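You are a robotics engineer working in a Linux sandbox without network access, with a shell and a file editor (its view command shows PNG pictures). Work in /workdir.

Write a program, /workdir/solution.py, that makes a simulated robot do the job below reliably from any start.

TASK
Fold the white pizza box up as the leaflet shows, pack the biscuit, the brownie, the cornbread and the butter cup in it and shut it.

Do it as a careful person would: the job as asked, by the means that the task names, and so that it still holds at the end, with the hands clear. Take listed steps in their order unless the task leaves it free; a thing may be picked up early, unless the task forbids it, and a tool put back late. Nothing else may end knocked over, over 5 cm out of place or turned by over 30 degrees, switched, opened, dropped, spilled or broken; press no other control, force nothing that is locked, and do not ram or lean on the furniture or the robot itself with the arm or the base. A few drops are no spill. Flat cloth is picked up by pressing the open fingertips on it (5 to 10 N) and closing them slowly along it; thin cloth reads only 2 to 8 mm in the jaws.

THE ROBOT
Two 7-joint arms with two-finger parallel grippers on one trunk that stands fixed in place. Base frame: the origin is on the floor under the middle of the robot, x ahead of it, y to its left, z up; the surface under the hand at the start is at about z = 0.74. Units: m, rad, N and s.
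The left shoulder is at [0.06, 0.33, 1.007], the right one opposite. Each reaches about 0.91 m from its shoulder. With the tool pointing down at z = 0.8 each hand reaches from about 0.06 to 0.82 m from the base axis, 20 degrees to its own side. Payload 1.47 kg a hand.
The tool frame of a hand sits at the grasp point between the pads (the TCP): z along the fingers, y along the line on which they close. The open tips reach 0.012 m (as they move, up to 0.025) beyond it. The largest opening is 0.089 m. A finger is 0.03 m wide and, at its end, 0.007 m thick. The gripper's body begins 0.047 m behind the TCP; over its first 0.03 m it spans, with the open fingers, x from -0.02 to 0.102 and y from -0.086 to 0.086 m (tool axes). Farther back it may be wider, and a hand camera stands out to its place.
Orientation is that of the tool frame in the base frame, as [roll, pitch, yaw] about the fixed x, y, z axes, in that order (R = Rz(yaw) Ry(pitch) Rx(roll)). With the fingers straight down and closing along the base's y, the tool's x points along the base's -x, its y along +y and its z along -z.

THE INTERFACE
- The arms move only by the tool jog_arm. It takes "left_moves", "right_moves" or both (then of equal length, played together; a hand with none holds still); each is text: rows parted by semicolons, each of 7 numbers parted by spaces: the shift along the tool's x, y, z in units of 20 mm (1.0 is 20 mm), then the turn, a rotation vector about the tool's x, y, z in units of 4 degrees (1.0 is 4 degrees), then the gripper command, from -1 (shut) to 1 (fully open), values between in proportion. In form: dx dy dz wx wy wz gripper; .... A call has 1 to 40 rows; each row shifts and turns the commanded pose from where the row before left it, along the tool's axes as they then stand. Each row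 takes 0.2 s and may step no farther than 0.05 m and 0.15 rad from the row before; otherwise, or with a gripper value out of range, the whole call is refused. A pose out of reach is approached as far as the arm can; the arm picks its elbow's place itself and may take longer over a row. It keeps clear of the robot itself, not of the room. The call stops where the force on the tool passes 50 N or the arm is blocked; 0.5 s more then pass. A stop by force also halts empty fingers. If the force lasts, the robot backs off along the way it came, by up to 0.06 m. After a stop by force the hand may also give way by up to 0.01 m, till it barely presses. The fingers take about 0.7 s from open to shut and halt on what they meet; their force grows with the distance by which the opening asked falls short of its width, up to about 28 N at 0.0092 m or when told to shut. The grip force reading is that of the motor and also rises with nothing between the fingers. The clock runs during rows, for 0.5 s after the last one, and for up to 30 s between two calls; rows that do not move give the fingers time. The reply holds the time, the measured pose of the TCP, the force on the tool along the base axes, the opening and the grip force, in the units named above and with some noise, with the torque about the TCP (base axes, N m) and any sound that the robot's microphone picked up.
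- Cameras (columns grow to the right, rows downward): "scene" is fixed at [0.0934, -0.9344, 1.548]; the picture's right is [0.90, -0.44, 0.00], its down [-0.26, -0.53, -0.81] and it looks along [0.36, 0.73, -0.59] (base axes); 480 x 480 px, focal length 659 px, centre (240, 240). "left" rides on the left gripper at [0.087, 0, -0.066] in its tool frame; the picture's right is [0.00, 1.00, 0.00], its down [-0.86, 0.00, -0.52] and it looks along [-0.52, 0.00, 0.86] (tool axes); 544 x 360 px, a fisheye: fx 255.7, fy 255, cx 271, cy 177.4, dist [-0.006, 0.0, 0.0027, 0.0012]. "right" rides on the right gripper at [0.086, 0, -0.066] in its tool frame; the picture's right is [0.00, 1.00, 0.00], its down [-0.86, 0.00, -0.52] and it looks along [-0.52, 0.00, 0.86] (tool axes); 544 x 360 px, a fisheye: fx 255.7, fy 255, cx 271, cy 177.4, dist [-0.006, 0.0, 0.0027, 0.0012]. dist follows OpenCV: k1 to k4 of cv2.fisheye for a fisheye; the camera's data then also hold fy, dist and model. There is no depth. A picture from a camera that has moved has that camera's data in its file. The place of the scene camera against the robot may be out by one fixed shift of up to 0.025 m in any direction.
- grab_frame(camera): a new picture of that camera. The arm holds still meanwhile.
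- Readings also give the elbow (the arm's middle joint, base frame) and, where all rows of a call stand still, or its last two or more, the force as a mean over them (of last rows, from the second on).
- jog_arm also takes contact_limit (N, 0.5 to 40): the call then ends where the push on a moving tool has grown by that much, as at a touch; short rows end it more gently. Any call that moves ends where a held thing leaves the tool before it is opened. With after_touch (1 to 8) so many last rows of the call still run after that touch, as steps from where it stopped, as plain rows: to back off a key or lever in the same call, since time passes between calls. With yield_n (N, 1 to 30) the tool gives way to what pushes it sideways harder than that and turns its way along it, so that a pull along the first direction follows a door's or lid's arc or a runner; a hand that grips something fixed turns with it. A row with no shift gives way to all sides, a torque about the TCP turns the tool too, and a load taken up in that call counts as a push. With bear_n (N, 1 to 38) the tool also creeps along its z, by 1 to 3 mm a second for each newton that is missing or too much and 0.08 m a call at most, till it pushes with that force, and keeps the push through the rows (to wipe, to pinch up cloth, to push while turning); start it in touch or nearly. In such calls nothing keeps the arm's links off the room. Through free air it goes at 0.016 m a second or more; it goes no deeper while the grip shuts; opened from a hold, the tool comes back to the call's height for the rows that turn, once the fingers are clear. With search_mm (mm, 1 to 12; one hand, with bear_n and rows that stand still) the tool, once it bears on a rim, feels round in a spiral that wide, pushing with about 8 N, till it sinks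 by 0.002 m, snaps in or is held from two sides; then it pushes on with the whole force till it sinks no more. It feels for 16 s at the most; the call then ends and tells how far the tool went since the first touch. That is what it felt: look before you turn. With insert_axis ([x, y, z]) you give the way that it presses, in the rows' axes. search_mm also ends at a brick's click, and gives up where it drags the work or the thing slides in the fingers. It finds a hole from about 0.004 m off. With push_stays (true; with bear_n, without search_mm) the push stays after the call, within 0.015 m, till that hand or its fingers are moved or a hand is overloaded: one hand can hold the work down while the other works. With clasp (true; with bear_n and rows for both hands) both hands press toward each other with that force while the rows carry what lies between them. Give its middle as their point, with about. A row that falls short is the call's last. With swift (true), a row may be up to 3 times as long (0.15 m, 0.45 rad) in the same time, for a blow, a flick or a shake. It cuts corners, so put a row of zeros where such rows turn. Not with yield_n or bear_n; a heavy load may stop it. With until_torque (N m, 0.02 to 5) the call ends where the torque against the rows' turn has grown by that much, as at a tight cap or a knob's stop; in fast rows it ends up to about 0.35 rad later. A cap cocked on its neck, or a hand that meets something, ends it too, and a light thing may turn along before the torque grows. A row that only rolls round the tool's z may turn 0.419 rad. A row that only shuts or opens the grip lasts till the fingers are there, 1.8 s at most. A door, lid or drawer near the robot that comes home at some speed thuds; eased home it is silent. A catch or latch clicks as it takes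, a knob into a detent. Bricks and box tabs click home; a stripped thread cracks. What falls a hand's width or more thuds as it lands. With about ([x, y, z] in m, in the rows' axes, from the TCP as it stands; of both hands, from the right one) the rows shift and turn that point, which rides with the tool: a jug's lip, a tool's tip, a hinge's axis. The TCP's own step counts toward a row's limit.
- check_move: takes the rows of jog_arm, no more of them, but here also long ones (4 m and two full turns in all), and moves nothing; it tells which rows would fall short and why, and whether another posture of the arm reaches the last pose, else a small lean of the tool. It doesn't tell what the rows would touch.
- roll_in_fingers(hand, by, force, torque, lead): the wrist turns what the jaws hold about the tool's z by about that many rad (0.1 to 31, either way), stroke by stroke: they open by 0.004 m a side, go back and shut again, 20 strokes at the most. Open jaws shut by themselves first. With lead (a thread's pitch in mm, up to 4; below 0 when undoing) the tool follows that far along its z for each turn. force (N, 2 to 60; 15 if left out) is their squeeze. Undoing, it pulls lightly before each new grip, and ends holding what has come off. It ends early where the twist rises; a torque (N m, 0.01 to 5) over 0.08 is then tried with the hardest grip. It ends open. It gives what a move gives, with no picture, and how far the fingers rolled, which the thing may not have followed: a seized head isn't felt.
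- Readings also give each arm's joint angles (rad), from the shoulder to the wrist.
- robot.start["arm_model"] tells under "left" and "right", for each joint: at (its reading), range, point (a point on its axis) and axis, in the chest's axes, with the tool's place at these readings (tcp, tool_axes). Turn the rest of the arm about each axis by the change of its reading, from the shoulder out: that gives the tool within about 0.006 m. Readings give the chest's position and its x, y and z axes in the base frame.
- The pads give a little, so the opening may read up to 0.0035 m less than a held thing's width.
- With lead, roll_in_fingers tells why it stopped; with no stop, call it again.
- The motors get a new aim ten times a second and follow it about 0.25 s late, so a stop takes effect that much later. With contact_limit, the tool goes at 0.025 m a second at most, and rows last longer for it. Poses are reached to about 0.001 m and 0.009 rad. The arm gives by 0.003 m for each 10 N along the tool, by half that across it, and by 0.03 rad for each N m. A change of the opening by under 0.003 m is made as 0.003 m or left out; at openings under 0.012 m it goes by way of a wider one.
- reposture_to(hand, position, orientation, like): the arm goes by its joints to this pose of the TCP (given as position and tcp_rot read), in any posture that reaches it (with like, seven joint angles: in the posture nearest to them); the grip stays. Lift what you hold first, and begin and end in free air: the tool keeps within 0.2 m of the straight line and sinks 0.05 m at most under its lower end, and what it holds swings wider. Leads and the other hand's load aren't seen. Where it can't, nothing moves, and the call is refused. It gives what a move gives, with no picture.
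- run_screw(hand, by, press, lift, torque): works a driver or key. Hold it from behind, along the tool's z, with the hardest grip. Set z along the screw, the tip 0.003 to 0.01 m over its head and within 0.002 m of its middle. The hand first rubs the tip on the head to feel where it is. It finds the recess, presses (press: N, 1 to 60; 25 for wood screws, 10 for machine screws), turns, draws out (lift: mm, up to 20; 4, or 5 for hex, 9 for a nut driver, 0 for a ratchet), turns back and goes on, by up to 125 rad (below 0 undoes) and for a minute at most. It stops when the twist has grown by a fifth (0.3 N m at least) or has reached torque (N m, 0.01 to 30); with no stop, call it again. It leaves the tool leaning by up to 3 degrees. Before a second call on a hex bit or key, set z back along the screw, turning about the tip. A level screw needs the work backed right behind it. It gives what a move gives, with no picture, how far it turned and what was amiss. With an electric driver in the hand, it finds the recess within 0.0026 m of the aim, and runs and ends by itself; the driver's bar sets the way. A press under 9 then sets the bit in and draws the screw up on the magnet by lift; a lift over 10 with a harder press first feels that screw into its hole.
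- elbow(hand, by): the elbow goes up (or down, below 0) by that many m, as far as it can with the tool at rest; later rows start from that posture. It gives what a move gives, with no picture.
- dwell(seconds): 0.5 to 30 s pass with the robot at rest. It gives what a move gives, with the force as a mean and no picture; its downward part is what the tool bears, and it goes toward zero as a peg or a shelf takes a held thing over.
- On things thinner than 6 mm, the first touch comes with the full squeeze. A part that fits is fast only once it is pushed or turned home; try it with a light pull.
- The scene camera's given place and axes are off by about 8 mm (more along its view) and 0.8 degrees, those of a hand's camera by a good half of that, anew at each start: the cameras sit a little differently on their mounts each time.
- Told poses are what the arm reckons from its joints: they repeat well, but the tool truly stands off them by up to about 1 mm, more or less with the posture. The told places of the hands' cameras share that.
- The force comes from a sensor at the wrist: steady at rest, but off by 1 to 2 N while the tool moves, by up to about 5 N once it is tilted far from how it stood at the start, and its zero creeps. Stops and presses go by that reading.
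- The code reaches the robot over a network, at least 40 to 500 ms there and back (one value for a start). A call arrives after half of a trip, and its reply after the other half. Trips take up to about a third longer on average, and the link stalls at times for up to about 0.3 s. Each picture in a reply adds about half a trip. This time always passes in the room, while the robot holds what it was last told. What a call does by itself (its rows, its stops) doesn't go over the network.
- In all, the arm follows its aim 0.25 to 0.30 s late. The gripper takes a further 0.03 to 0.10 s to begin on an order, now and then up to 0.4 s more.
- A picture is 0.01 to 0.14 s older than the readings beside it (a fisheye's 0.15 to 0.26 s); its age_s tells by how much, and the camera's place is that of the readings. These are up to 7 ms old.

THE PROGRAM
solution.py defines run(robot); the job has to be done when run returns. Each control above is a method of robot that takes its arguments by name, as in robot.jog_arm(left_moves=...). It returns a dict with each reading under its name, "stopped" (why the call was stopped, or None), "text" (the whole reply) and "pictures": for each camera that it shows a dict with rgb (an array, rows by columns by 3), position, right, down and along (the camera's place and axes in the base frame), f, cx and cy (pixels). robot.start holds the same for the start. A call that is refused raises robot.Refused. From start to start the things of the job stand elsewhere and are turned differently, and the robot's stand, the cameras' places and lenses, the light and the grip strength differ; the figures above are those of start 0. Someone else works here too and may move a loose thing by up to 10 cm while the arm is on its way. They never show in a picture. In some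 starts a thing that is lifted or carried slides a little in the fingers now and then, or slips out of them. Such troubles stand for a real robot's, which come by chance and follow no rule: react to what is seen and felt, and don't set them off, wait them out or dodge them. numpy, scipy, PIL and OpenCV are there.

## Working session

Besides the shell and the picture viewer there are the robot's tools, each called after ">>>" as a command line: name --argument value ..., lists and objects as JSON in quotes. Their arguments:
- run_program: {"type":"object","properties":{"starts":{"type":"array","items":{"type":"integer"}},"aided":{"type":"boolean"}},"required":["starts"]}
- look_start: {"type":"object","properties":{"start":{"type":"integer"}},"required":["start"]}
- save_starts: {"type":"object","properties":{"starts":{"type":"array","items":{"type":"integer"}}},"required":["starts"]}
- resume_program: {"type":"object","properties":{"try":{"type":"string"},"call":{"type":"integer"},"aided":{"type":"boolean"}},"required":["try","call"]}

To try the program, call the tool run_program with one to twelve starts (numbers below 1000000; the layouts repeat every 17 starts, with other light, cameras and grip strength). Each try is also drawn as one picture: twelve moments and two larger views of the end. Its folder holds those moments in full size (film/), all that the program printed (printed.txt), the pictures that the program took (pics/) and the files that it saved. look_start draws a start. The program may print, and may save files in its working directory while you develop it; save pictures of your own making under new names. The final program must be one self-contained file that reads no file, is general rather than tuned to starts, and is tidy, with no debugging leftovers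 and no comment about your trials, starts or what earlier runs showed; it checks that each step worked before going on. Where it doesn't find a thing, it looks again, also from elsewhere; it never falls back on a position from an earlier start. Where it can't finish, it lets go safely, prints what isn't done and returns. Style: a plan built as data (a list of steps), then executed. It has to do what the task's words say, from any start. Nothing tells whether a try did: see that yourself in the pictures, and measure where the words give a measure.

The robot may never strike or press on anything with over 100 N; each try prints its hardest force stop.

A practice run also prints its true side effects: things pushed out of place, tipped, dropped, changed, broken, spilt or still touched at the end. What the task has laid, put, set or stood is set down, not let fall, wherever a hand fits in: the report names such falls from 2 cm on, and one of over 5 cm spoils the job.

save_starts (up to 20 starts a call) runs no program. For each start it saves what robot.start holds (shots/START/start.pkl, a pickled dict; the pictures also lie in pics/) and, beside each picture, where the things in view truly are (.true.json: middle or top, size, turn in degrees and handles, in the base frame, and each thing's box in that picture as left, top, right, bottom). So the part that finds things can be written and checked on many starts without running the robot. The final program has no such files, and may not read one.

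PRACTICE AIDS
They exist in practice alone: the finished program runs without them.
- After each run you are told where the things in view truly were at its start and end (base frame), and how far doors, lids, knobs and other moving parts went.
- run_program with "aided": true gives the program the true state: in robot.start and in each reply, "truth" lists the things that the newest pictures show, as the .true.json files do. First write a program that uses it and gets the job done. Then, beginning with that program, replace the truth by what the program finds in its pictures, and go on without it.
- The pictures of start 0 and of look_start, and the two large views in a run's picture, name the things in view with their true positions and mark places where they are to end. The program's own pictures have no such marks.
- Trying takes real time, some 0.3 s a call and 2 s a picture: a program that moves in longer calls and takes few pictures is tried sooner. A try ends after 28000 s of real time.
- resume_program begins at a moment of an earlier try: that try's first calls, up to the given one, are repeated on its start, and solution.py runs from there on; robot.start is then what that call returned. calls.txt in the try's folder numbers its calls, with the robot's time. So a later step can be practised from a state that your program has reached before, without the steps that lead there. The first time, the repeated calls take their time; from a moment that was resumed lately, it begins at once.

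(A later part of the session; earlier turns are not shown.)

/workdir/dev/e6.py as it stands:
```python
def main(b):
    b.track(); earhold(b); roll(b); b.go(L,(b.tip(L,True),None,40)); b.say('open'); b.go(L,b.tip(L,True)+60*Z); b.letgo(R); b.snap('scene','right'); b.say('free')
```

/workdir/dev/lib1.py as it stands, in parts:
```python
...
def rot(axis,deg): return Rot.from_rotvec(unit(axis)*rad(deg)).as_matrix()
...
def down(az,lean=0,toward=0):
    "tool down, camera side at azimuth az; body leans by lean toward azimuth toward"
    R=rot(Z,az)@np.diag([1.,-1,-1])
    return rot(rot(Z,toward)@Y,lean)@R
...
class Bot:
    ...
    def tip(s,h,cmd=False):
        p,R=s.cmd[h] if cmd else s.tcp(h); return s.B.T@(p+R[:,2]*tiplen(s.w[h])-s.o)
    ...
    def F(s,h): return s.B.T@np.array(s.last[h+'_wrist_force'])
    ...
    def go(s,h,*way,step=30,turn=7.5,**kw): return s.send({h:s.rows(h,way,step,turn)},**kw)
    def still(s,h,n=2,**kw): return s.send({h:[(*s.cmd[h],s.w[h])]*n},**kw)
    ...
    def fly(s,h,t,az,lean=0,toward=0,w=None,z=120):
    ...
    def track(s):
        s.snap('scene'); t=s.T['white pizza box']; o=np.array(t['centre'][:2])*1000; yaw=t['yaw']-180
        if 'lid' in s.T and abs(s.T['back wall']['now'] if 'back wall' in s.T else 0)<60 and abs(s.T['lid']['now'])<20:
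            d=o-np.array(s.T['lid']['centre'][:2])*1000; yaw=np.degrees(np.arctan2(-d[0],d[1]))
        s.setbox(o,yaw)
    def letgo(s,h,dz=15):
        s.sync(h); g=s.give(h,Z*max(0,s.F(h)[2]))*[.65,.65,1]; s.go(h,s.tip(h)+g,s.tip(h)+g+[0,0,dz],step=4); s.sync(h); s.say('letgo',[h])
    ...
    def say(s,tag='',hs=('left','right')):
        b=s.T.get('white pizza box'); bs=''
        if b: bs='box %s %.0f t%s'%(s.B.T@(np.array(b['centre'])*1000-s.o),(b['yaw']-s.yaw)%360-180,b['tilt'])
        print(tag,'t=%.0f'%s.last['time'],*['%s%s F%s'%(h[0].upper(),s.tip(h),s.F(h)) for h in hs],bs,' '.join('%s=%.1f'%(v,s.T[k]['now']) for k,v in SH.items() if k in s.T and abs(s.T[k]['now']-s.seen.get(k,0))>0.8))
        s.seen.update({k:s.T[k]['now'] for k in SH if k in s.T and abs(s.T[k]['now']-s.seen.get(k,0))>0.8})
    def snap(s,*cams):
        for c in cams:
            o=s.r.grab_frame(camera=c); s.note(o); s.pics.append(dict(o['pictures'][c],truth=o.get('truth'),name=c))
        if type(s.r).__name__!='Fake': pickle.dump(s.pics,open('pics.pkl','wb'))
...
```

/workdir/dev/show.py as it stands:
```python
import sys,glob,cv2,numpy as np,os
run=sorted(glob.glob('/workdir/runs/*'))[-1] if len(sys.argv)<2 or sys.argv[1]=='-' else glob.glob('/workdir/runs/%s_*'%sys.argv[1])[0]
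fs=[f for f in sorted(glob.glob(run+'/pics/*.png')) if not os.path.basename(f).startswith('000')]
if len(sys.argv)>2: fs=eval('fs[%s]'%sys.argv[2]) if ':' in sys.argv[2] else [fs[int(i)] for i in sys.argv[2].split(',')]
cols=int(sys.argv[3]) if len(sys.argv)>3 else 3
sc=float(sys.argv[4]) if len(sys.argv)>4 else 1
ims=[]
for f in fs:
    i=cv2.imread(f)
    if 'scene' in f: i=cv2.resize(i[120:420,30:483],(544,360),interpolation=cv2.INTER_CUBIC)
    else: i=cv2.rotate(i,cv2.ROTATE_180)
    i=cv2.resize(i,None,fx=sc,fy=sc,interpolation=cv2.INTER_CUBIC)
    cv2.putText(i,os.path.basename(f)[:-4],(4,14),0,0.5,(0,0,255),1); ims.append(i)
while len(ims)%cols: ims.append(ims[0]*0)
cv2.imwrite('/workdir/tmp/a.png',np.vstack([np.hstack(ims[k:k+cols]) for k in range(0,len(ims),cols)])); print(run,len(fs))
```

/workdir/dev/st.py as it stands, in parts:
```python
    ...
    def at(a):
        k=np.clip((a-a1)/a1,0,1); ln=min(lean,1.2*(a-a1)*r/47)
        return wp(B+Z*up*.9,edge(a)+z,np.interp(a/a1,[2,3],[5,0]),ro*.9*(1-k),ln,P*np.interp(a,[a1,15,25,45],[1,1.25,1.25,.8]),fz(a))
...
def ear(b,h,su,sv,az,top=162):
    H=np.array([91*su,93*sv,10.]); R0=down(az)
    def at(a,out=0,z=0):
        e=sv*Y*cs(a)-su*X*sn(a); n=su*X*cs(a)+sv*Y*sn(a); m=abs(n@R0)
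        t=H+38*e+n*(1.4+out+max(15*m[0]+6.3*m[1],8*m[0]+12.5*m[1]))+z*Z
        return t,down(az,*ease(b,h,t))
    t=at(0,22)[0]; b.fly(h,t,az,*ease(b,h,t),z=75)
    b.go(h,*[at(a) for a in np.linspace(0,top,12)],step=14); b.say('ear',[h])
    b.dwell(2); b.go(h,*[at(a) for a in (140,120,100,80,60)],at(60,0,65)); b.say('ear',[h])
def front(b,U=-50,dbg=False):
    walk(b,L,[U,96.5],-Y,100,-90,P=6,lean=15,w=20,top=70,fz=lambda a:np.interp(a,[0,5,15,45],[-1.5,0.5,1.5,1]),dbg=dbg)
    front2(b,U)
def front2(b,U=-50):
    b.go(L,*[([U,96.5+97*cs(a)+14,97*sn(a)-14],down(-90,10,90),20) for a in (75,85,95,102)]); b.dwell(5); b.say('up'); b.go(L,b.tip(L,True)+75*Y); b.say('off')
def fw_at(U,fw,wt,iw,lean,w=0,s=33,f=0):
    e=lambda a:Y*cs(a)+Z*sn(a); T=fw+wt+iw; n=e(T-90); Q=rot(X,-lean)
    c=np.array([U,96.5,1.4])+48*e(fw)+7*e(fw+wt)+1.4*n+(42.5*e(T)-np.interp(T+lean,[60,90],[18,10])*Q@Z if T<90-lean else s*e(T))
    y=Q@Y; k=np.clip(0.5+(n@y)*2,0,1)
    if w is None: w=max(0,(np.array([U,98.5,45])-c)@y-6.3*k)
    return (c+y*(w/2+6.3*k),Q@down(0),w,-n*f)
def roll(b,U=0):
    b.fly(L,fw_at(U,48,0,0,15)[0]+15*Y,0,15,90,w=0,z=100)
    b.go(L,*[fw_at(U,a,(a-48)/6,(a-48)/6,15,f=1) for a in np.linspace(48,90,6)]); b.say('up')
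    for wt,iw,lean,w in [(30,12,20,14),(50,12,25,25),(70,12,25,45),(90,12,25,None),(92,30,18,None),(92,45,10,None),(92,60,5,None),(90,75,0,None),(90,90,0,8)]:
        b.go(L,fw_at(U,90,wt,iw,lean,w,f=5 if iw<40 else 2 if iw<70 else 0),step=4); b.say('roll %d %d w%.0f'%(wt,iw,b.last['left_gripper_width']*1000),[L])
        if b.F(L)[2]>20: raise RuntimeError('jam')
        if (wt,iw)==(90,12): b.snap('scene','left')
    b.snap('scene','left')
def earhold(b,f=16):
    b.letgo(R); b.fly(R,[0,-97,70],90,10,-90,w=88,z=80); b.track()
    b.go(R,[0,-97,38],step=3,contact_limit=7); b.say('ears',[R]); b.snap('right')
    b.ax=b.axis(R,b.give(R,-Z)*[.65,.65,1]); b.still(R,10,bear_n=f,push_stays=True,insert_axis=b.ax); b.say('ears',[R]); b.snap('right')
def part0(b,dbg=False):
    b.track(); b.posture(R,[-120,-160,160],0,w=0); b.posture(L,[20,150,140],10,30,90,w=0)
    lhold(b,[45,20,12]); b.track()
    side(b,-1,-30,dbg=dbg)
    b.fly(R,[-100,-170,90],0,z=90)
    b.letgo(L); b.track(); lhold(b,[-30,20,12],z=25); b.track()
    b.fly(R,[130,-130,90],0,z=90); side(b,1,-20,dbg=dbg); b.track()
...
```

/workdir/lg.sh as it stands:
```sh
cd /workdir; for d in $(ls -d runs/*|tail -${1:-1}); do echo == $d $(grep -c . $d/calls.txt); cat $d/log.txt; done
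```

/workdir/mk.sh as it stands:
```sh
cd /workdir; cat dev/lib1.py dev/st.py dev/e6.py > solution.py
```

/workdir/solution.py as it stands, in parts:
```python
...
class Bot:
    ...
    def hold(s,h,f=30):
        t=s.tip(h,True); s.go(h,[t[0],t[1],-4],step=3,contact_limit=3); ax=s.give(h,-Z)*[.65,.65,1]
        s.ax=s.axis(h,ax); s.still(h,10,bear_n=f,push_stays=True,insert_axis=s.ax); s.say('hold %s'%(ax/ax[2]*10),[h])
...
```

View /workdir/tmp/a.png

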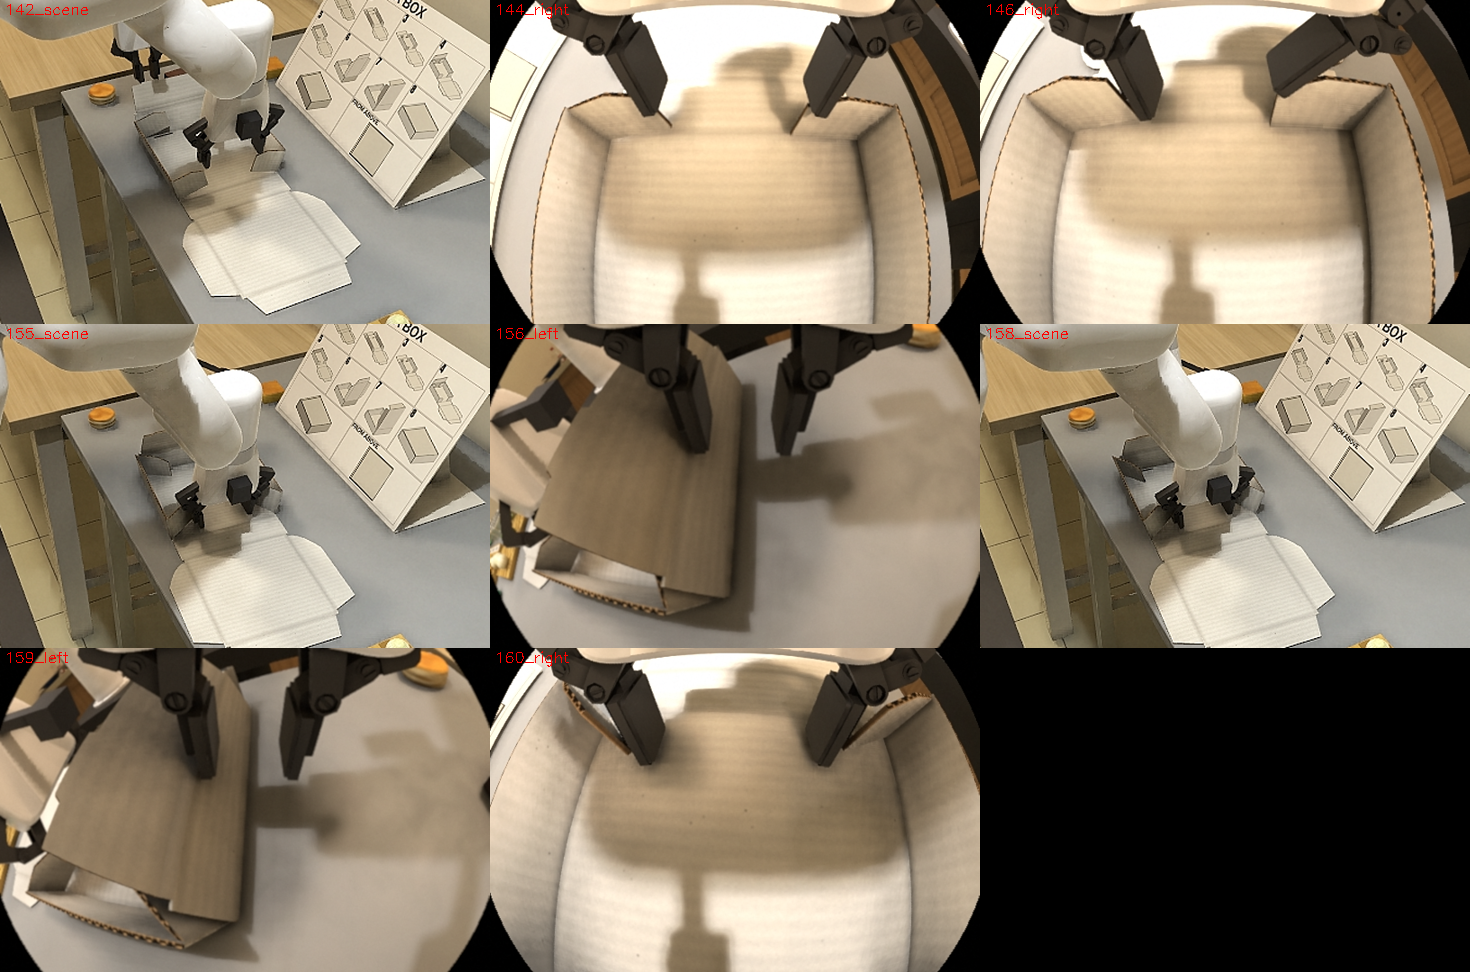

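```bash
cd /workdir && python3 - <<'E'
s=open('dev/st.py').read()
i=s.index('def earhold'); j=s.index('def part0')
s=s[:i]+"""def sidehold(b,V=-10):
    b.letgo(R); b.track(); b.fly(R,[-98,V,18],90,20,-90,w=45,z=75)
    b.go(R,([-91,V,14],None,24),([-91,V,14],None,0),step=4); b.still(R,3); b.say('pinch %.1f %.1f'%(b.last['right_gripper_width']*1000,b.last['right_grasp_force']),[R]); b.snap('right')
"""+s[j:]
open('dev/st.py','w').write(s)
open('dev/e6.py','w').write("def main(b):\n    b.track(); sidehold(b); b.track(); roll(b,10); b.go(L,(b.tip(L,True),None,40)); b.say('open'); b.go(L,b.tip(L,True)+60*Z); b.snap('scene','right'); b.say('free')\n")
E
sh mk.sh
```

```text
(no output)
```

>>> resume_program --try "028_start0" --call 104 --aided true

```text
start 0: the program ran to its end; ended at 255 s after 22 calls; force stops 0; side effects: pie box front is still touched; pie box inner is still touched; pie box right side is still touched; picture: runs/030_start0/film.png
truly, at the start (base frame, m): white pizza box middle [0.528, -0.017, 0.741], turned 177.0 degrees; biscuit middle [0.417, 0.245, 0.752], turned -11.0 degrees; white pizza box inside top [0.528, -0.019, 0.743], turned 177.0 degrees; brownie middle [0.585, 0.233, 0.751], turned 6.0 degrees; cornbread middle [0.771, 0.185, 0.752], turned 85.0 degrees; butter cup middle [0.681, 0.189, 0.75], turned 15.0 degrees; white pizza box right back ear middle [0.407, -0.132, 0.741], turned to 0.0 degrees (shut 90.0, open 0.0); white pizza box back wall middle [0.522, -0.138, 0.741], turned to -0.0 degrees (shut 90.0, open 0.0); white pizza box right side middle [0.413, -0.012, 0.741], turned to 0.0 degrees (shut 90.0, open 0.0); white pizza box right lid wing middle [0.411, -0.252, 0.741], turned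 to 0.0 degrees (shut 90.0, open 0.0); white pizza box lid middle [0.517, -0.253, 0.741], turned to 0.0 degrees (shut 90.0, open 0.0); white pizza box left back ear middle [0.638, -0.143, 0.741], turned to 0.0 degrees (shut 90.0, open 0.0); white pizza box left side middle [0.644, -0.023, 0.741], turned to 0.0 degrees (shut 90.0, open 0.0); white pizza box right front ear middle [0.419, 0.11, 0.741], turned to -0.0 degrees (shut 90.0, open 0.0); white pizza box left lid wing middle [0.622, -0.262, 0.741], turned to 0.0 degrees (shut 90.0, open 0.0); white pizza box front wall middle [0.534, 0.103, 0.741], turned to -0.0 degrees (shut 90.0, open 0.0)
truly, at the end (base frame, m): white pizza box middle [0.529, -0.026, 0.741], turned 177.0 degrees; biscuit middle [0.417, 0.245, 0.752], turned -11.0 degrees; white pizza box inside top [0.529, -0.028, 0.743], turned 177.0 degrees; brownie middle [0.585, 0.233, 0.751], turned 6.0 degrees; cornbread middle [0.771, 0.185, 0.752], turned 85.0 degrees; butter cup middle [0.681, 0.189, 0.75], turned 15.0 degrees; white pizza box wall top middle [0.534, 0.066, 0.79], turned to 80.2 degrees (shut 90.0, open 0.0); white pizza box right side middle [0.438, -0.021, 0.766], turned to 90.7 degrees (shut 90.0, open 0.0); white pizza box inner wall middle [0.532, 0.039, 0.786], turned to 18.8 degrees (shut 90.0, open 0.0); white pizza box front wall middle [0.534, 0.07, 0.766], turned to 91.3 degrees (shut 90.0, open 0.0); white pizza box left front ear middle [0.597, 0.051, 0.765], turned to 116.0 degrees (shut 90.0, open 0.0); white pizza box right front ear middle [0.469, 0.06, 0.765], turned to 111.2 degrees (shut 90.0, open 0.0); white pizza box right back ear middle [0.459, -0.115, 0.765], turned to 91.1 degrees (shut 90.0, open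 0.0); white pizza box left side middle [0.619, -0.031, 0.766], turned to 91.7 degrees (shut 90.0, open 0.0); white pizza box back wall middle [0.522, -0.147, 0.742], turned to -0.0 degrees (shut 90.0, open 0.0); white pizza box left back ear middle [0.587, -0.123, 0.765], turned to 88.9 degrees (shut 90.0, open 0.0)
truly, parts that move: white pizza box right back ear turns from 90 (shut) to 0 (open) degrees: 0 at the start, 0 to 91.2 on the way, 91.1 at the end; white pizza box back wall turns from 90 (shut) to 0 (open) degrees: -0 at the start, -0 to 0.2 on the way, -0 at the end; white pizza box right side turns from 90 (shut) to 0 (open) degrees: 0 at the start, 0 to 90.7 on the way, 90.7 at the end; white pizza box right lid wing turns from 90 (shut) to 0 (open) degrees: 0 at the start, 0 to 0 on the way, 0 at the end; white pizza box lid turns from 90 (shut) to 0 (open) degrees: 0 at the start, 0 to 0 on the way, 0 at the end; white pizza box left back ear turns from 90 (shut) to 0 (open) degrees: 0 at the start, 0 to 89 on the way, 88.9 at the end; white pizza box left side turns from 90 (shut) to 0 (open) degrees: 0 at the start, 0 to 91.7 on the way, 91.7 at the end; white pizza box right front ear turns from 90 (shut) to 0 (open) degrees: -0 at the start, -0 to 121.7 on the way, 111.2 at the end
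```

```bash
sh /workdir/lg.sh; cd /workdir; python3 dev/show.py - -6: 3 0.9
```

```text
== runs/030_start0 126
letgo t=228 R[ -0.7 -22.9  14.4] F[-0.   0.2 -0.2] box [-0.  1.  1.] 0 t0 rs=75.4 ls=72.0 rfe=89.6 lfe=88.6 rbe=91.2 lbe=89.0 fw=56.6 wt=1.6 iw=1.6
pinch 2.8 25.0 t=238 R[-91.  -10.8  14.3] F[ 0.  -0.3  0.2] box [ 1.1 -3.   2. ] 0 t0 rs=89.9 fw=55.1
up t=246 L[10.7 95.5 85.7] F[ 0.7  2.  -1.1] R[-92.   -8.5  14.5] F[-0.1 -2.2  0.9] box [ 0.1 -2.   2. ] -1 t0 lfe=92.0 fw=90.6 wt=7.3 iw=6.0
roll 30 12 w14 t=248 L[10.  82.7 77. ] F[1.1 2.3 3.7] box [ 0.1 -3.   2. ] -1 t0 rfe=100.1 lfe=96.9 wt=22.4 iw=13.1
roll 50 12 w26 t=249 L[ 9.8 76.4 63.4] F[-0.1  1.8  3.8] box [ 0.1 -3.   2. ] -1 t0 ls=73.0 rfe=104.2 lfe=105.1 wt=43.2
roll 70 12 w46 t=251 L[ 9.7 76.7 48.8] F[-0.3  0.7  5.6] box [ 0.1 -2.   2. ] -1 t0 ls=80.1 rfe=107.4 lfe=113.9 wt=64.7 iw=11.8
roll 90 12 w40 t=252 L[11.  76.2 40.1] F[-5.3  6.2 14.8] box [ 1.1 -3.   1. ] -1 t0 ls=90.3 rfe=111.6 lfe=116.5 wt=82.5
roll 92 30 w36 t=254 L[12.2 75.6 40.7] F[-9.9  5.4 27.1] box [ 2.1 -3.9  1. ] -1 t0 ls=91.5 fw=91.4 wt=80.1 iw=18.2
EXC RuntimeError('jam') [('run', 156), ('main', 251), ('roll', 230)]
/workdir/runs/030_start0 6
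```

View /workdir/tmp/a.png

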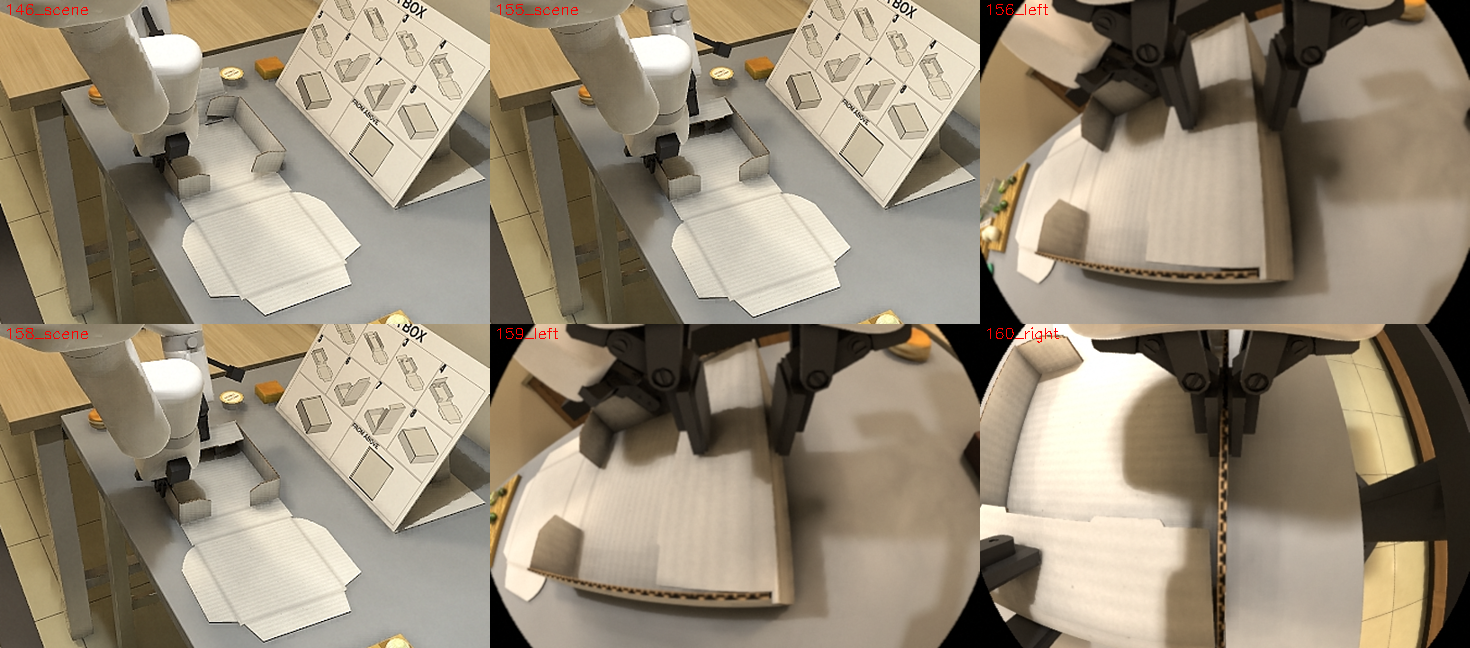

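```bash
cd /workdir && python3 - <<'E'
s=open('dev/st.py').read()
s=s.replace("for a in (140,120,100,80,60)]","for a in np.linspace(top-20,50,5)]").replace("at(60,0,65)","at(50,0,65)").replace("for a in (75,85,95,102)","for a in (75,85,93)")
open('dev/st.py','w').write(s)
open('dev/e6.py','w').write("""def main(b):
    b.track(); b.fly(R,[0,-25,12],-10,25,-100,z=80); b.hold(R,28); b.letgo(L); b.track()
    b.fly(L,[0,130,80],60,z=80); ear(b,L,1,1,60,135); ear(b,L,-1,1,60,135); b.track()
    front(b); sidehold(b); b.track(); roll(b,10); b.go(L,(b.tip(L,True),None,40)); b.say('open'); b.go(L,b.tip(L,True)+60*Z); b.snap('scene','right'); b.say('free')
""")
E
sh mk.sh; grep " 13[0-9]\.. s" runs/026_start0/calls.txt; cp solution.py tmp/s.py; sed -i 's/^def main(b):/def main(b):\n    part0(b); b.fly(R,[-66,-125,75],-60,z=90)/' solution.py; python3 dev/fake.py [0]; cp tmp/s.py solution.py
```

```text
61 130.5 s dwell
62 132.9 s jog_arm
63 135.3 s jog_arm
64 138.1 s jog_arm
65 139.8 s jog_arm
time 205
run:156>main:252 L.link/R.link clear 9(#0)
run:156>main:252>hold:134 L.link/R.link clear 6(#0)
run:156>main:252>hold:135 L.link/R.link clear 7(#0)
run:156>main:252>letgo:143 L.link/R.body clear 5(#0)
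run:156>main:253 L.fing/R.body clear 12(#0)
```

```bash
cd /workdir && cat > dev/e6.py <<'E'
def main(b):
    b.track(); b.letgo(L); b.fly(L,[0,130,80],60,z=80); b.fly(R,[0,-25,12],-10,25,-100,z=80); b.hold(R,28);  b.track()
    ear(b,L,1,1,60,135); ear(b,L,-1,1,60,135); b.track()
    front(b); sidehold(b); b.track(); roll(b,10); b.go(L,(b.tip(L,True),None,40)); b.say('open'); b.go(L,b.tip(L,True)+60*Z); b.snap('scene','right'); b.say('free')
E
sh mk.sh
```

```text
(no output)
```

>>> resume_program --try "026_start0" --call 62 --aided true

```text
start 0: the program ran to its end; ended at 265 s after 66 calls; force stops 0; side effects: pie box right side is still touched; picture: runs/031_start0/film.png
truly, at the start (base frame, m): white pizza box middle [0.528, -0.017, 0.741], turned 177.0 degrees; biscuit middle [0.417, 0.245, 0.752], turned -11.0 degrees; white pizza box inside top [0.528, -0.019, 0.743], turned 177.0 degrees; brownie middle [0.585, 0.233, 0.751], turned 6.0 degrees; cornbread middle [0.771, 0.185, 0.752], turned 85.0 degrees; butter cup middle [0.681, 0.189, 0.75], turned 15.0 degrees; white pizza box right back ear middle [0.407, -0.132, 0.741], turned to 0.0 degrees (shut 90.0, open 0.0); white pizza box back wall middle [0.522, -0.138, 0.741], turned to -0.0 degrees (shut 90.0, open 0.0); white pizza box right side middle [0.413, -0.012, 0.741], turned to 0.0 degrees (shut 90.0, open 0.0); white pizza box right lid wing middle [0.411, -0.252, 0.741], turned to 0.0 degrees (shut 90.0, open 0.0); white pizza box lid middle [0.517, -0.253, 0.741], turned to 0.0 degrees (shut 90.0, open 0.0); white pizza box left back ear middle [0.638, -0.143, 0.741], turned to 0.0 degrees (shut 90.0, open 0.0); white pizza box left side middle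 [0.644, -0.023, 0.741], turned to 0.0 degrees (shut 90.0, open 0.0); white pizza box right front ear middle [0.419, 0.11, 0.741], turned to -0.0 degrees (shut 90.0, open 0.0); white pizza box left lid wing middle [0.622, -0.262, 0.741], turned to 0.0 degrees (shut 90.0, open 0.0); white pizza box front wall middle [0.534, 0.103, 0.741], turned to -0.0 degrees (shut 90.0, open 0.0)
truly, at the end (base frame, m): white pizza box middle [0.527, -0.02, 0.742], turned 177.0 degrees; biscuit middle [0.417, 0.245, 0.752], turned -11.0 degrees; white pizza box inside top [0.527, -0.022, 0.743], turned 177.0 degrees; brownie middle [0.585, 0.233, 0.751], turned 6.0 degrees; cornbread middle [0.771, 0.185, 0.752], turned 85.0 degrees; butter cup middle [0.681, 0.189, 0.75], turned 15.0 degrees; white pizza box right side middle [0.435, -0.016, 0.766], turned to 89.8 degrees (shut 90.0, open 0.0); white pizza box inner wall middle [0.532, 0.084, 0.799], turned to 34.7 degrees (shut 90.0, open 0.0); white pizza box wall top middle [0.533, 0.105, 0.783], turned to 57.7 degrees (shut 90.0, open 0.0); white pizza box right back ear middle [0.458, -0.11, 0.766], turned to 91.1 degrees (shut 90.0, open 0.0); white pizza box front wall middle [0.532, 0.091, 0.76], turned to 51.7 degrees (shut 90.0, open 0.0); white pizza box left front ear middle [0.599, 0.075, 0.77], turned to 79.0 degrees (shut 90.0, open 0.0); white pizza box right front ear middle [0.469, 0.077, 0.766], turned to 87.2 degrees (shut 90.0, open 0.0); white pizza box back wall middle [0.521, -0.141, 0.742], turned to -0.2 degrees (shut 90.0, open 0.0); white pizza box left side middle [0.623, -0.025, 0.765], turned to 79.2 degrees (shut 90.0, open 0.0); white pizza box left back ear middle [0.592, -0.117, 0.77], turned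 to 88.9 degrees (shut 90.0, open 0.0)
truly, parts that move: white pizza box right back ear turns from 90 (shut) to 0 (open) degrees: 0 at the start, -1.4 to 159.4 on the way, 91.1 at the end; white pizza box back wall turns from 90 (shut) to 0 (open) degrees: -0 at the start, -0.2 to 0.2 on the way, -0.2 at the end; white pizza box right side turns from 90 (shut) to 0 (open) degrees: 0 at the start, 0 to 90 on the way, 89.8 at the end; white pizza box right lid wing turns from 90 (shut) to 0 (open) degrees: 0 at the start, 0 to 0 on the way, 0 at the end; white pizza box lid turns from 90 (shut) to 0 (open) degrees: 0 at the start, 0 to 0 on the way, -0 at the end; white pizza box left back ear turns from 90 (shut) to 0 (open) degrees: 0 at the start, -1.4 to 156.5 on the way, 88.9 at the end; white pizza box left side turns from 90 (shut) to 0 (open) degrees: 0 at the start, 0 to 90.6 on the way, 79.2 at the end; white pizza box right front ear turns from 90 (shut) to 0 (open) degrees: -0 at the start, -1.3 to 132.1 on the way, 87.2 at the end
```

```bash
sh /workdir/lg.sh; cd /workdir; python3 dev/show.py - -6: 3 0.9
```

```text
== runs/031_start0 128
letgo t=136 L[-30.1  20.9  13.4] F[-0.3 -0.1 -1. ] box [-1.  1.  1.] 0 t0 rs=76.1 ls=72.9 rfe=-1.3 rbe=91.2 lbe=89.0
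hold [ 4.7  2.3 10. ] t=150 R[  0.1 -25.1   3.5] F[ 3.1  3.  29.4] box [-0.  1.  1.] 0 t0 lfe=-1.3
ear t=158 L[53.5 77.1 11. ] F[-0.4  0.2  0.2] box [0. 0. 1.] 0 t0 ls=78.3 lfe=132.4
ear t=163 L[ 72.6 131.   75.8] F[-0.2  0.1 -0.3] box [0. 0. 1.] 0 t0 ls=76.6 lfe=73.8
ear t=172 L[-50.5  77.9  11.2] F[0.2 0.6 0. ] box [0. 0. 1.] 0 t0 rs=79.8 rfe=132.1
ear t=177 L[-71.8 129.7  76. ] F[-0.3  0.1  0. ] box [0. 0. 1.] 0 t0 rs=78.1 rfe=73.3
walk t=200 L[-49.  140.3  85.3] F[ 0.2  2.1 -0.1] box [-0.9 -2.   1. ] 0 t0 rs=74.1 ls=74.0 rfe=80.3 lfe=80.2 fw=63.2 wt=9.0 iw=8.0
up t=208 L[-49.3 105.   82.5] F[-0.6  1.7 -0.4] R[ -0.9 -28.6   3.4] F[ 0.6 -0.7 31.3] box [-0.9 -2.   1. ] 0 t0 rfe=89.3 lfe=89.3 fw=89.1 wt=6.3 iw=5.5
off t=209 L[-50.4 179.5  81.7] F[-0.1 -0.1 -0.2] R[ -1.  -28.6   3.4] F[ 0.3 -1.  31.4] box [-0.9 -2.   1. ] 0 t0 rfe=74.1 lfe=74.0 fw=49.3 wt=1.4 iw=1.4
letgo t=211 R[ -2.2 -26.7  14. ] F[-0.1 -0.  -0.6] box [-1.9 -2.1  1. ] 0 t0 
pinch 2.8 25.2 t=222 R[-90.6  -9.8  14.2] F[-0.1 -0.2  0.1] box [1. 1. 2.] 0 t0 rs=89.9 rfe=86.9 fw=47.1
up t=230 L[10.8 94.2 86.2] F[ 0.2  2.  -1. ] R[-90.7 -11.7  14.4] F[ 0.2 -2.2  0.2] box [ 1.1 -2.   2. ] -1 t0 rfe=90.0 lfe=91.5 fw=90.5 wt=7.6 iw=6.4
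roll 30 12 w14 t=231 L[10.3 81.2 77.7] F[0.8 2.1 4. ] box [ 0.1 -3.   1. ] -1 t0 lfe=95.6 wt=22.2 iw=13.4
roll 50 12 w26 t=233 L[10.5 73.9 64.6] F[-0.2  1.5  4.4] box [ 0.1 -3.   2. ] -1 t0 lfe=101.7 wt=41.5
roll 70 12 w46 t=235 L[10.2 75.  49.5] F[-0.4  1.7  5.8] box [ 1.1 -3.   2. ] -1 t0 ls=81.2 lfe=107.7 wt=63.5 iw=12.2
   !! ['stopped in row 3 (left hand): the held thing left the tool; the commanded pose is now the measured one']
roll 90 12 w37 t=237 L[12.1 76.  37. ] F[2.1 2.3 4.7] box [ 1.2 -5.   2. ] -1 t0 ls=90.4 lfe=97.3 wt=91.4 iw=9.3
   !! ['stopped in row 2 (left hand): the held thing left the tool; the commanded pose is now the measured one']
   !! ['stopped in row 1 (left hand): the held thing left the tool; the commanded pose is now the measured one']
   !! ['stopped in row 1 (left hand): the held thing left the tool; the commanded pose is now the measured one']
   !! ['stopped in row 1 (left hand): the held thing left the tool; the commanded pose is now the measured one']
   !! ['stopped in row 1 (left hand): the held thing left the tool; the commanded pose is now the measured one']
   !! ['stopped in row 1 (left hand): the held thing left the tool; the commanded pose is now the measured one']
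roll 92 30 w33 t=249 L[10.3 77.7 27.9] F[ 0.2 -1.3  5.2] box [ 1.1 -4.   2. ] -1 t0 lfe=90.0 wt=98.3 iw=26.2
   !! ['stopped in row 2 (left hand): the held thing left the tool; the commanded pose is now the measured one']
   !! ['stopped in row 1 (left hand): the held thing left the tool; the commanded pose is now the measured one']
   !! ['stopped in row 1 (left hand): the held thing left the tool; the commanded pose is now the measured one']
roll 92 45 w30 t=255 L[10.3 80.3 24.9] F[-0.5 -2.2  4.2] box [ 1.1 -3.   1. ] -1 t0 iw=38.2
   !! ['stopped in row 2 (left hand): the held thing left the tool; the commanded pose is now the measured one']
roll 92 60 w24 t=258 L[10.4 85.1 20.3] F[-0.4 -2.8  3.7] box [ 1. -1.  2.] 0 t0 iw=54.4
roll 90 75 w21 t=259 L[10.3 87.1 19.8] F[-1.6 -4.1  5.1] box [ 1. -1.  2.] 0 t0 fw=89.5 wt=97.4 iw=60.2
roll 90 90 w20 t=260 L[10.6 88.3 20. ] F[-1.7 -5.   6.2] box [1. 0. 2.] 0 t0 wt=95.4 iw=64.1
open t=263 L[10.5 92.5 16.4] F[ 0.7 -2.5  1.6] R[-91.4 -11.1  13.7] F[-0.5  1.7  0.4] box [ 0. -1.  2.] 0 t0 ls=89.6 fw=88.5 wt=94.1 iw=59.5
free t=264 L[ 9.8 92.9 75.2] F[ 0.1 -0.2 -0.5] R[-90.6 -11.6  13.7] F[-0.1 -0.  -0.2] box [ 1.1 -2.   2. ] -1 t0 ls=79.2 rfe=87.2 lfe=79.0 fw=51.7 wt=57.7 iw=34.7
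/workdir/runs/031_start0 6
```

```bash
cd /workdir; python3 dev/show.py - -5,-3,-2,-1 2 1.3; tail -22 runs/031_start0/calls.txt | tr '\n' ';'
```

```text
/workdir/runs/031_start0 4
107 237.8 s grab_frame;108 239.7 s jog_arm;109 241.3 s jog_arm;110 242.9 s jog_arm;111 244.6 s jog_arm;112 246.2 s jog_arm;113 247.8 s jog_arm;114 248.7 s jog_arm;115 250.5 s jog_arm;116 252.3 s jog_arm;117 254.0 s jog_arm;118 254.9 s jog_arm;119 256.6 s jog_arm;120 257.5 s jog_arm;121 259.0 s jog_arm;122 260.5 s jog_arm;123 260.7 s grab_frame;124 261.0 s grab_frame;125 263.0 s jog_arm;126 264.2 s jog_arm;127 264.3 s grab_frame;128 264.6 s grab_frame;
```

View /workdir/tmp/a.png

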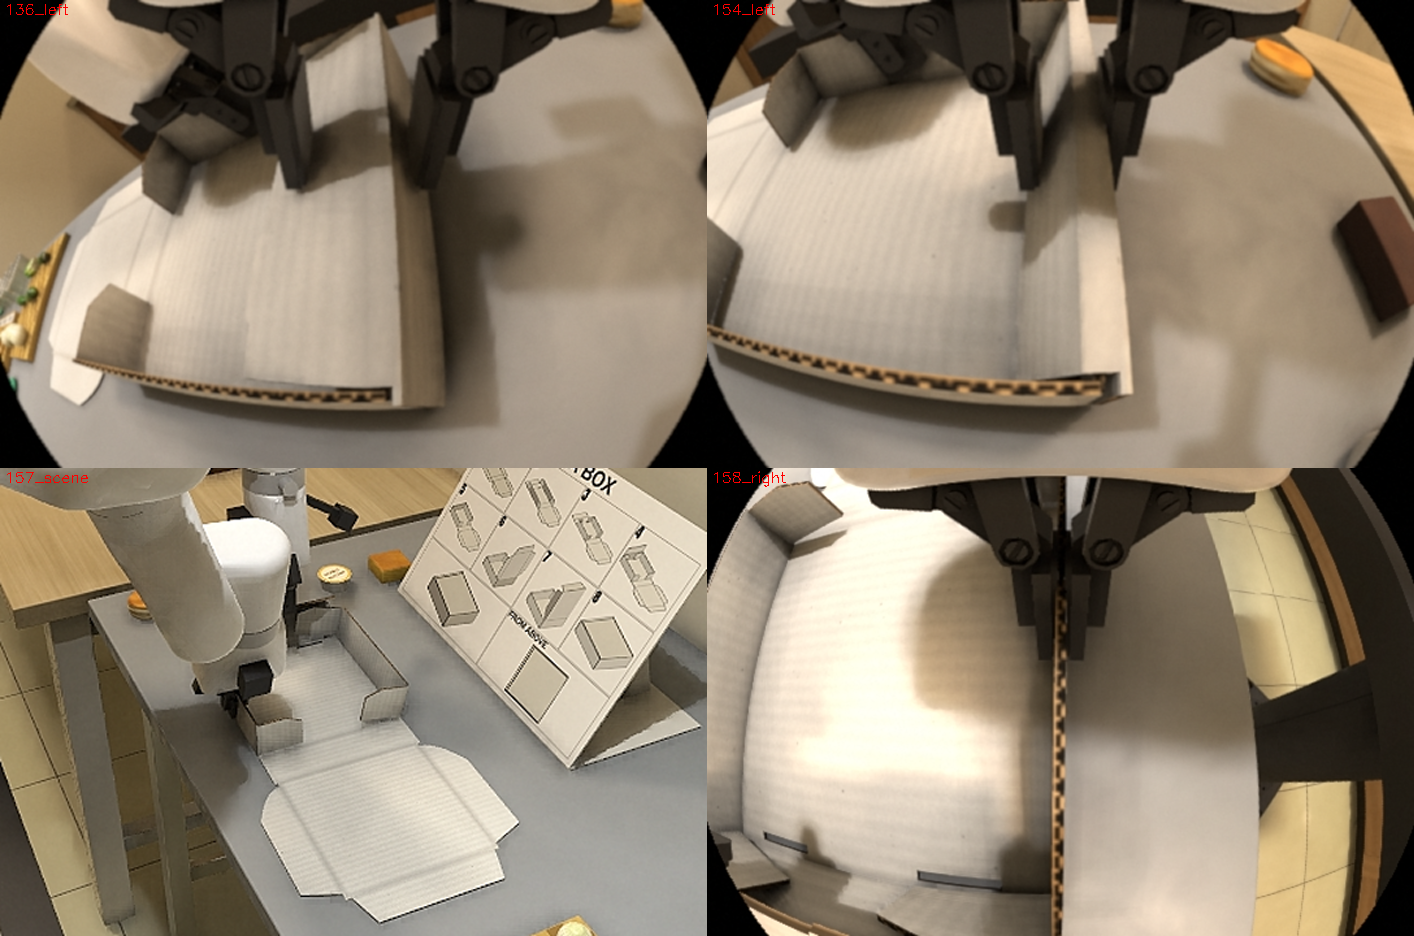

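```bash
cd /workdir && python3 - <<'E'
s=open('dev/st.py').read()
i=s.index('def fw_at'); j=s.index('def sidehold')
s=s[:i]+"""def roll(b,U=0,w=42):
    at=lambda v,z,f=None:([U,v+w/2,z],down(0),w,f)
    b.fly(L,at(190,52)[0],0,w=w,z=100)
    b.go(L,*[at(v,z) for v,z in [(172,55),(150,66),(125,76),(100,80),(82,77),(69,69),(61,58),(59,48)]],step=10); b.say('level',[L])
    b.go(L,at(58,42,[0,0,-6]),step=3); b.say('a',[L])
    b.go(L,at(56,34,[0,0,-6]),step=3); b.say('b',[L])
    if b.F(L)[2]>20: raise RuntimeError('jam')
    b.go(L,at(56,20,[0,0,-3]),at(56,8),step=5); b.say('down',[L])
    b.go(L,([U,85,6],None,26),step=30); b.say('half',[L])
    b.go(L,([U,93,4.5],None,0),step=30); b.still(L,3); b.say('shut %.1f'%(b.last['left_gripper_width']*1000),[L])
    b.snap('left')
"""+s[j:]
open('dev/st.py','w').write(s)
open('dev/e6.py','w').write("def main(b):\n    b.w[R]=0; b.track(); roll(b,10); b.go(L,(b.tip(L,True),None,30)); b.say('open'); b.go(L,b.tip(L,True)+70*Z); b.snap('scene','right','left'); b.say('free')\n")
E
sh mk.sh; grep " 22[1-3]\.. s" runs/031_start0/calls.txt
```

```text
95 221.9 s jog_arm
96 222.1 s grab_frame
97 222.4 s grab_frame
```

>>> resume_program --try "031_start0" --call 95 --aided true

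```text
start 0: the program ran to its end; ended at 248 s after 17 calls; force stops 0; side effects: pie box inner is still touched; pie box right side is still touched; picture: runs/032_start0/film.png
truly, at the start (base frame, m): white pizza box middle [0.528, -0.017, 0.741], turned 177.0 degrees; biscuit middle [0.417, 0.245, 0.752], turned -11.0 degrees; white pizza box inside top [0.528, -0.019, 0.743], turned 177.0 degrees; brownie middle [0.585, 0.233, 0.751], turned 6.0 degrees; cornbread middle [0.771, 0.185, 0.752], turned 85.0 degrees; butter cup middle [0.681, 0.189, 0.75], turned 15.0 degrees; white pizza box right back ear middle [0.407, -0.132, 0.741], turned to 0.0 degrees (shut 90.0, open 0.0); white pizza box back wall middle [0.522, -0.138, 0.741], turned to -0.0 degrees (shut 90.0, open 0.0); white pizza box right side middle [0.413, -0.012, 0.741], turned to 0.0 degrees (shut 90.0, open 0.0); white pizza box right lid wing middle [0.411, -0.252, 0.741], turned to 0.0 degrees (shut 90.0, open 0.0); white pizza box lid middle [0.517, -0.253, 0.741], turned to 0.0 degrees (shut 90.0, open 0.0); white pizza box left back ear middle [0.638, -0.143, 0.741], turned to 0.0 degrees (shut 90.0, open 0.0); white pizza box left side middle [0.644, -0.023, 0.741], turned to 0.0 degrees (shut 90.0, open 0.0); white pizza box right front ear middle [0.419, 0.11, 0.741], turned to -0.0 degrees (shut 90.0, open 0.0); white pizza box left lid wing middle [0.622, -0.262, 0.741], turned to 0.0 degrees (shut 90.0, open 0.0); white pizza box front wall middle [0.534, 0.103, 0.741], turned to -0.0 degrees (shut 90.0, open 0.0)
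truly, at the end (base frame, m): white pizza box middle [0.526, -0.019, 0.742], turned 178.0 degrees; biscuit middle [0.417, 0.245, 0.752], turned -11.0 degrees; white pizza box inside top [0.526, -0.021, 0.743], turned 178.0 degrees; brownie middle [0.585, 0.233, 0.751], turned 6.0 degrees; cornbread middle [0.771, 0.185, 0.752], turned 85.0 degrees; butter cup middle [0.681, 0.189, 0.75], turned 15.0 degrees; white pizza box right side middle [0.435, -0.016, 0.766], turned to 89.9 degrees (shut 90.0, open 0.0); white pizza box inner wall middle [0.529, 0.061, 0.807], turned to 2.4 degrees (shut 90.0, open 0.0); white pizza box wall top middle [0.53, 0.083, 0.791], turned to 61.4 degrees (shut 90.0, open 0.0); white pizza box front wall middle [0.53, 0.081, 0.765], turned to 79.9 degrees (shut 90.0, open 0.0); white pizza box right back ear middle [0.458, -0.109, 0.766], turned to 91.1 degrees (shut 90.0, open 0.0); white pizza box left front ear middle [0.597, 0.072, 0.77], turned to 88.4 degrees (shut 90.0, open 0.0); white pizza box right front ear middle [0.468, 0.077, 0.766], turned to 89.0 degrees (shut 90.0, open 0.0); white pizza box back wall middle [0.521, -0.14, 0.742], turned to 0.0 degrees (shut 90.0, open 0.0); white pizza box left side middle [0.622, -0.023, 0.765], turned to 79.5 degrees (shut 90.0, open 0.0); white pizza box left back ear middle [0.592, -0.116, 0.77], turned to 88.9 degrees (shut 90.0, open 0.0)
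truly, parts that move: white pizza box right back ear turns from 90 (shut) to 0 (open) degrees: 0 at the start, 0 to 91.2 on the way, 91.1 at the end; white pizza box back wall turns from 90 (shut) to 0 (open) degrees: -0 at the start, -0.1 to -0 on the way, 0 at the end; white pizza box right side turns from 90 (shut) to 0 (open) degrees: 0 at the start, 0 to 89.9 on the way, 89.9 at the end; white pizza box right lid wing turns from 90 (shut) to 0 (open) degrees: 0 at the start, 0 to 0 on the way, 0 at the end; white pizza box lid turns from 90 (shut) to 0 (open) degrees: 0 at the start, 0 to 0 on the way, 0 at the end; white pizza box left back ear turns from 90 (shut) to 0 (open) degrees: 0 at the start, 0 to 89 on the way, 88.9 at the end; white pizza box left side turns from 90 (shut) to 0 (open) degrees: 0 at the start, 0 to 89.9 on the way, 79.5 at the end; white pizza box right front ear turns from 90 (shut) to 0 (open) degrees: -0 at the start, -1.3 to 132.1 on the way, 89 at the end
```

```bash
sh /workdir/lg.sh; cd /workdir; python3 dev/show.py - -4: 2 1
```

```text
== runs/032_start0 112
level t=233 L[11.1 79.7 52. ] F[0.3 0.9 4.3] box [ 1.1 -4.   1. ] -1 t0 rs=89.8 ls=74.5 rfe=90.1 lfe=100.0 rbe=91.1 lbe=88.9 fw=90.5 wt=37.5 iw=12.0
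a t=234 L[ 9.6 78.7 43.2] F[1.2 0.2 5.2] box [ 0.1 -2.   2. ] -1 t0 ls=75.8 lfe=102.1 wt=44.7
b t=236 L[ 9.8 78.7 36.4] F[-0.3  3.4  7.9] box [ 1.1 -2.   2. ] -1 t0 ls=77.1 lfe=104.1 wt=50.8
down t=238 L[12.6 79.  14.4] F[-0.5  4.9  9. ] box [ 1.1 -2.   2. ] -1 t0 ls=83.4 lfe=109.4 wt=69.3
half t=240 L[12.6 81.7 13.1] F[-0.3 -1.2  8.6] box [ 1.1 -2.   2. ] -1 t0 lfe=106.2 fw=88.0 wt=72.1
shut 46.5 t=242 L[12.5 89.2 11.6] F[ 0.5 -0.9  8.1] box [ 1.1 -2.   2. ] -1 t0 ls=86.1 rfe=89.0 lfe=96.3 fw=79.2 wt=83.0
   !! ['stopped in row 1 (left hand): the held thing left the tool; the commanded pose is now the measured one']
open t=246 L[11.5 90.3  7.4] F[-1.1 -1.2  8.2] R[-91.4 -10.7  13.8] F[ 0.4 -0.3 -0.1] box [ 0. -1.  2.] 0 t0 ls=89.9 lfe=89.7 fw=87.1 wt=96.6 iw=7.5
free t=247 L[ 9.4 94.7 72.3] F[0.3 0.6 0.3] R[-91.9 -10.8  13.8] F[-0.5 -1.   1.6] box [ 0. -1.  2.] 0 t0 ls=79.5 lfe=87.9 fw=79.6 wt=61.3 iw=2.3
/workdir/runs/032_start0 4
```

View /workdir/tmp/a.png

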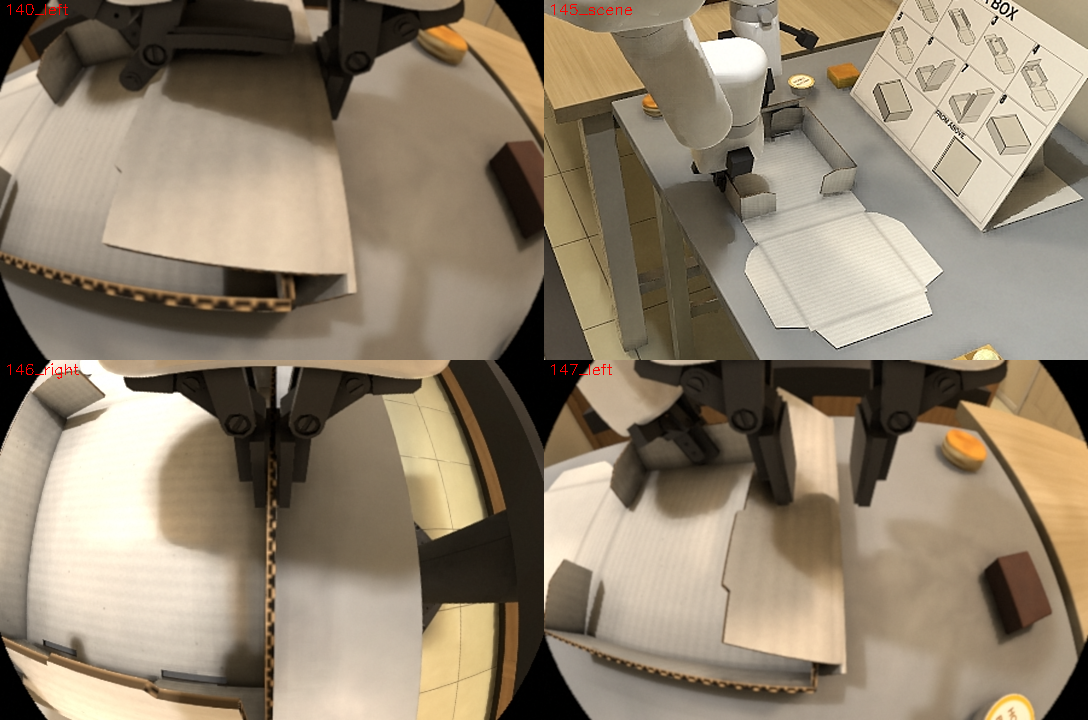

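```bash
cd /workdir && python3 - <<'E'
s=open('dev/st.py').read()
i=s.index('def roll'); j=s.index('def sidehold')
s=s[:i]+"""def roll(b,U=0):
    def at(v,z,lean,w=0,f=0):
        Q=rot(X,-lean); return (np.array([U,v,z])+Q@Y*w/2,Q@down(0),w,-f*Z)
    b.fly(L,at(185,52,15)[0],0,15,90,w=0,z=100)
    b.go(L,*[at(*p) for p in [(165,55,15),(145,66,15),(120,78,15),(97,84,15),(82,78,20,0,3),(70,68,22,0,4),(64,58,22,0,5)]],step=10); b.say('level',[L])
    b.go(L,*[at(62,56,22,w,5) for w in (14,24,34,44)],step=30); b.say('opened',[L])
    b.go(L,at(58,44,22,44,6),step=3); b.say('a',[L])
    b.go(L,at(56,34,15,44,6),step=3); b.say('b',[L])
    if b.F(L)[2]>20: raise RuntimeError('jam')
    b.go(L,at(54,20,0,44,3),at(54,7,0,44),step=5); b.say('down',[L])
    b.go(L,([U,85,6],None,26),step=30); b.say('half',[L])
    b.go(L,([U,93,4.5],None,0),step=30); b.still(L,3); b.say('shut %.1f'%(b.last['left_gripper_width']*1000),[L])
    b.snap('left')
"""+s[j:]
open('dev/st.py','w').write(s)
E
sh mk.sh
```

```text
(no output)
```

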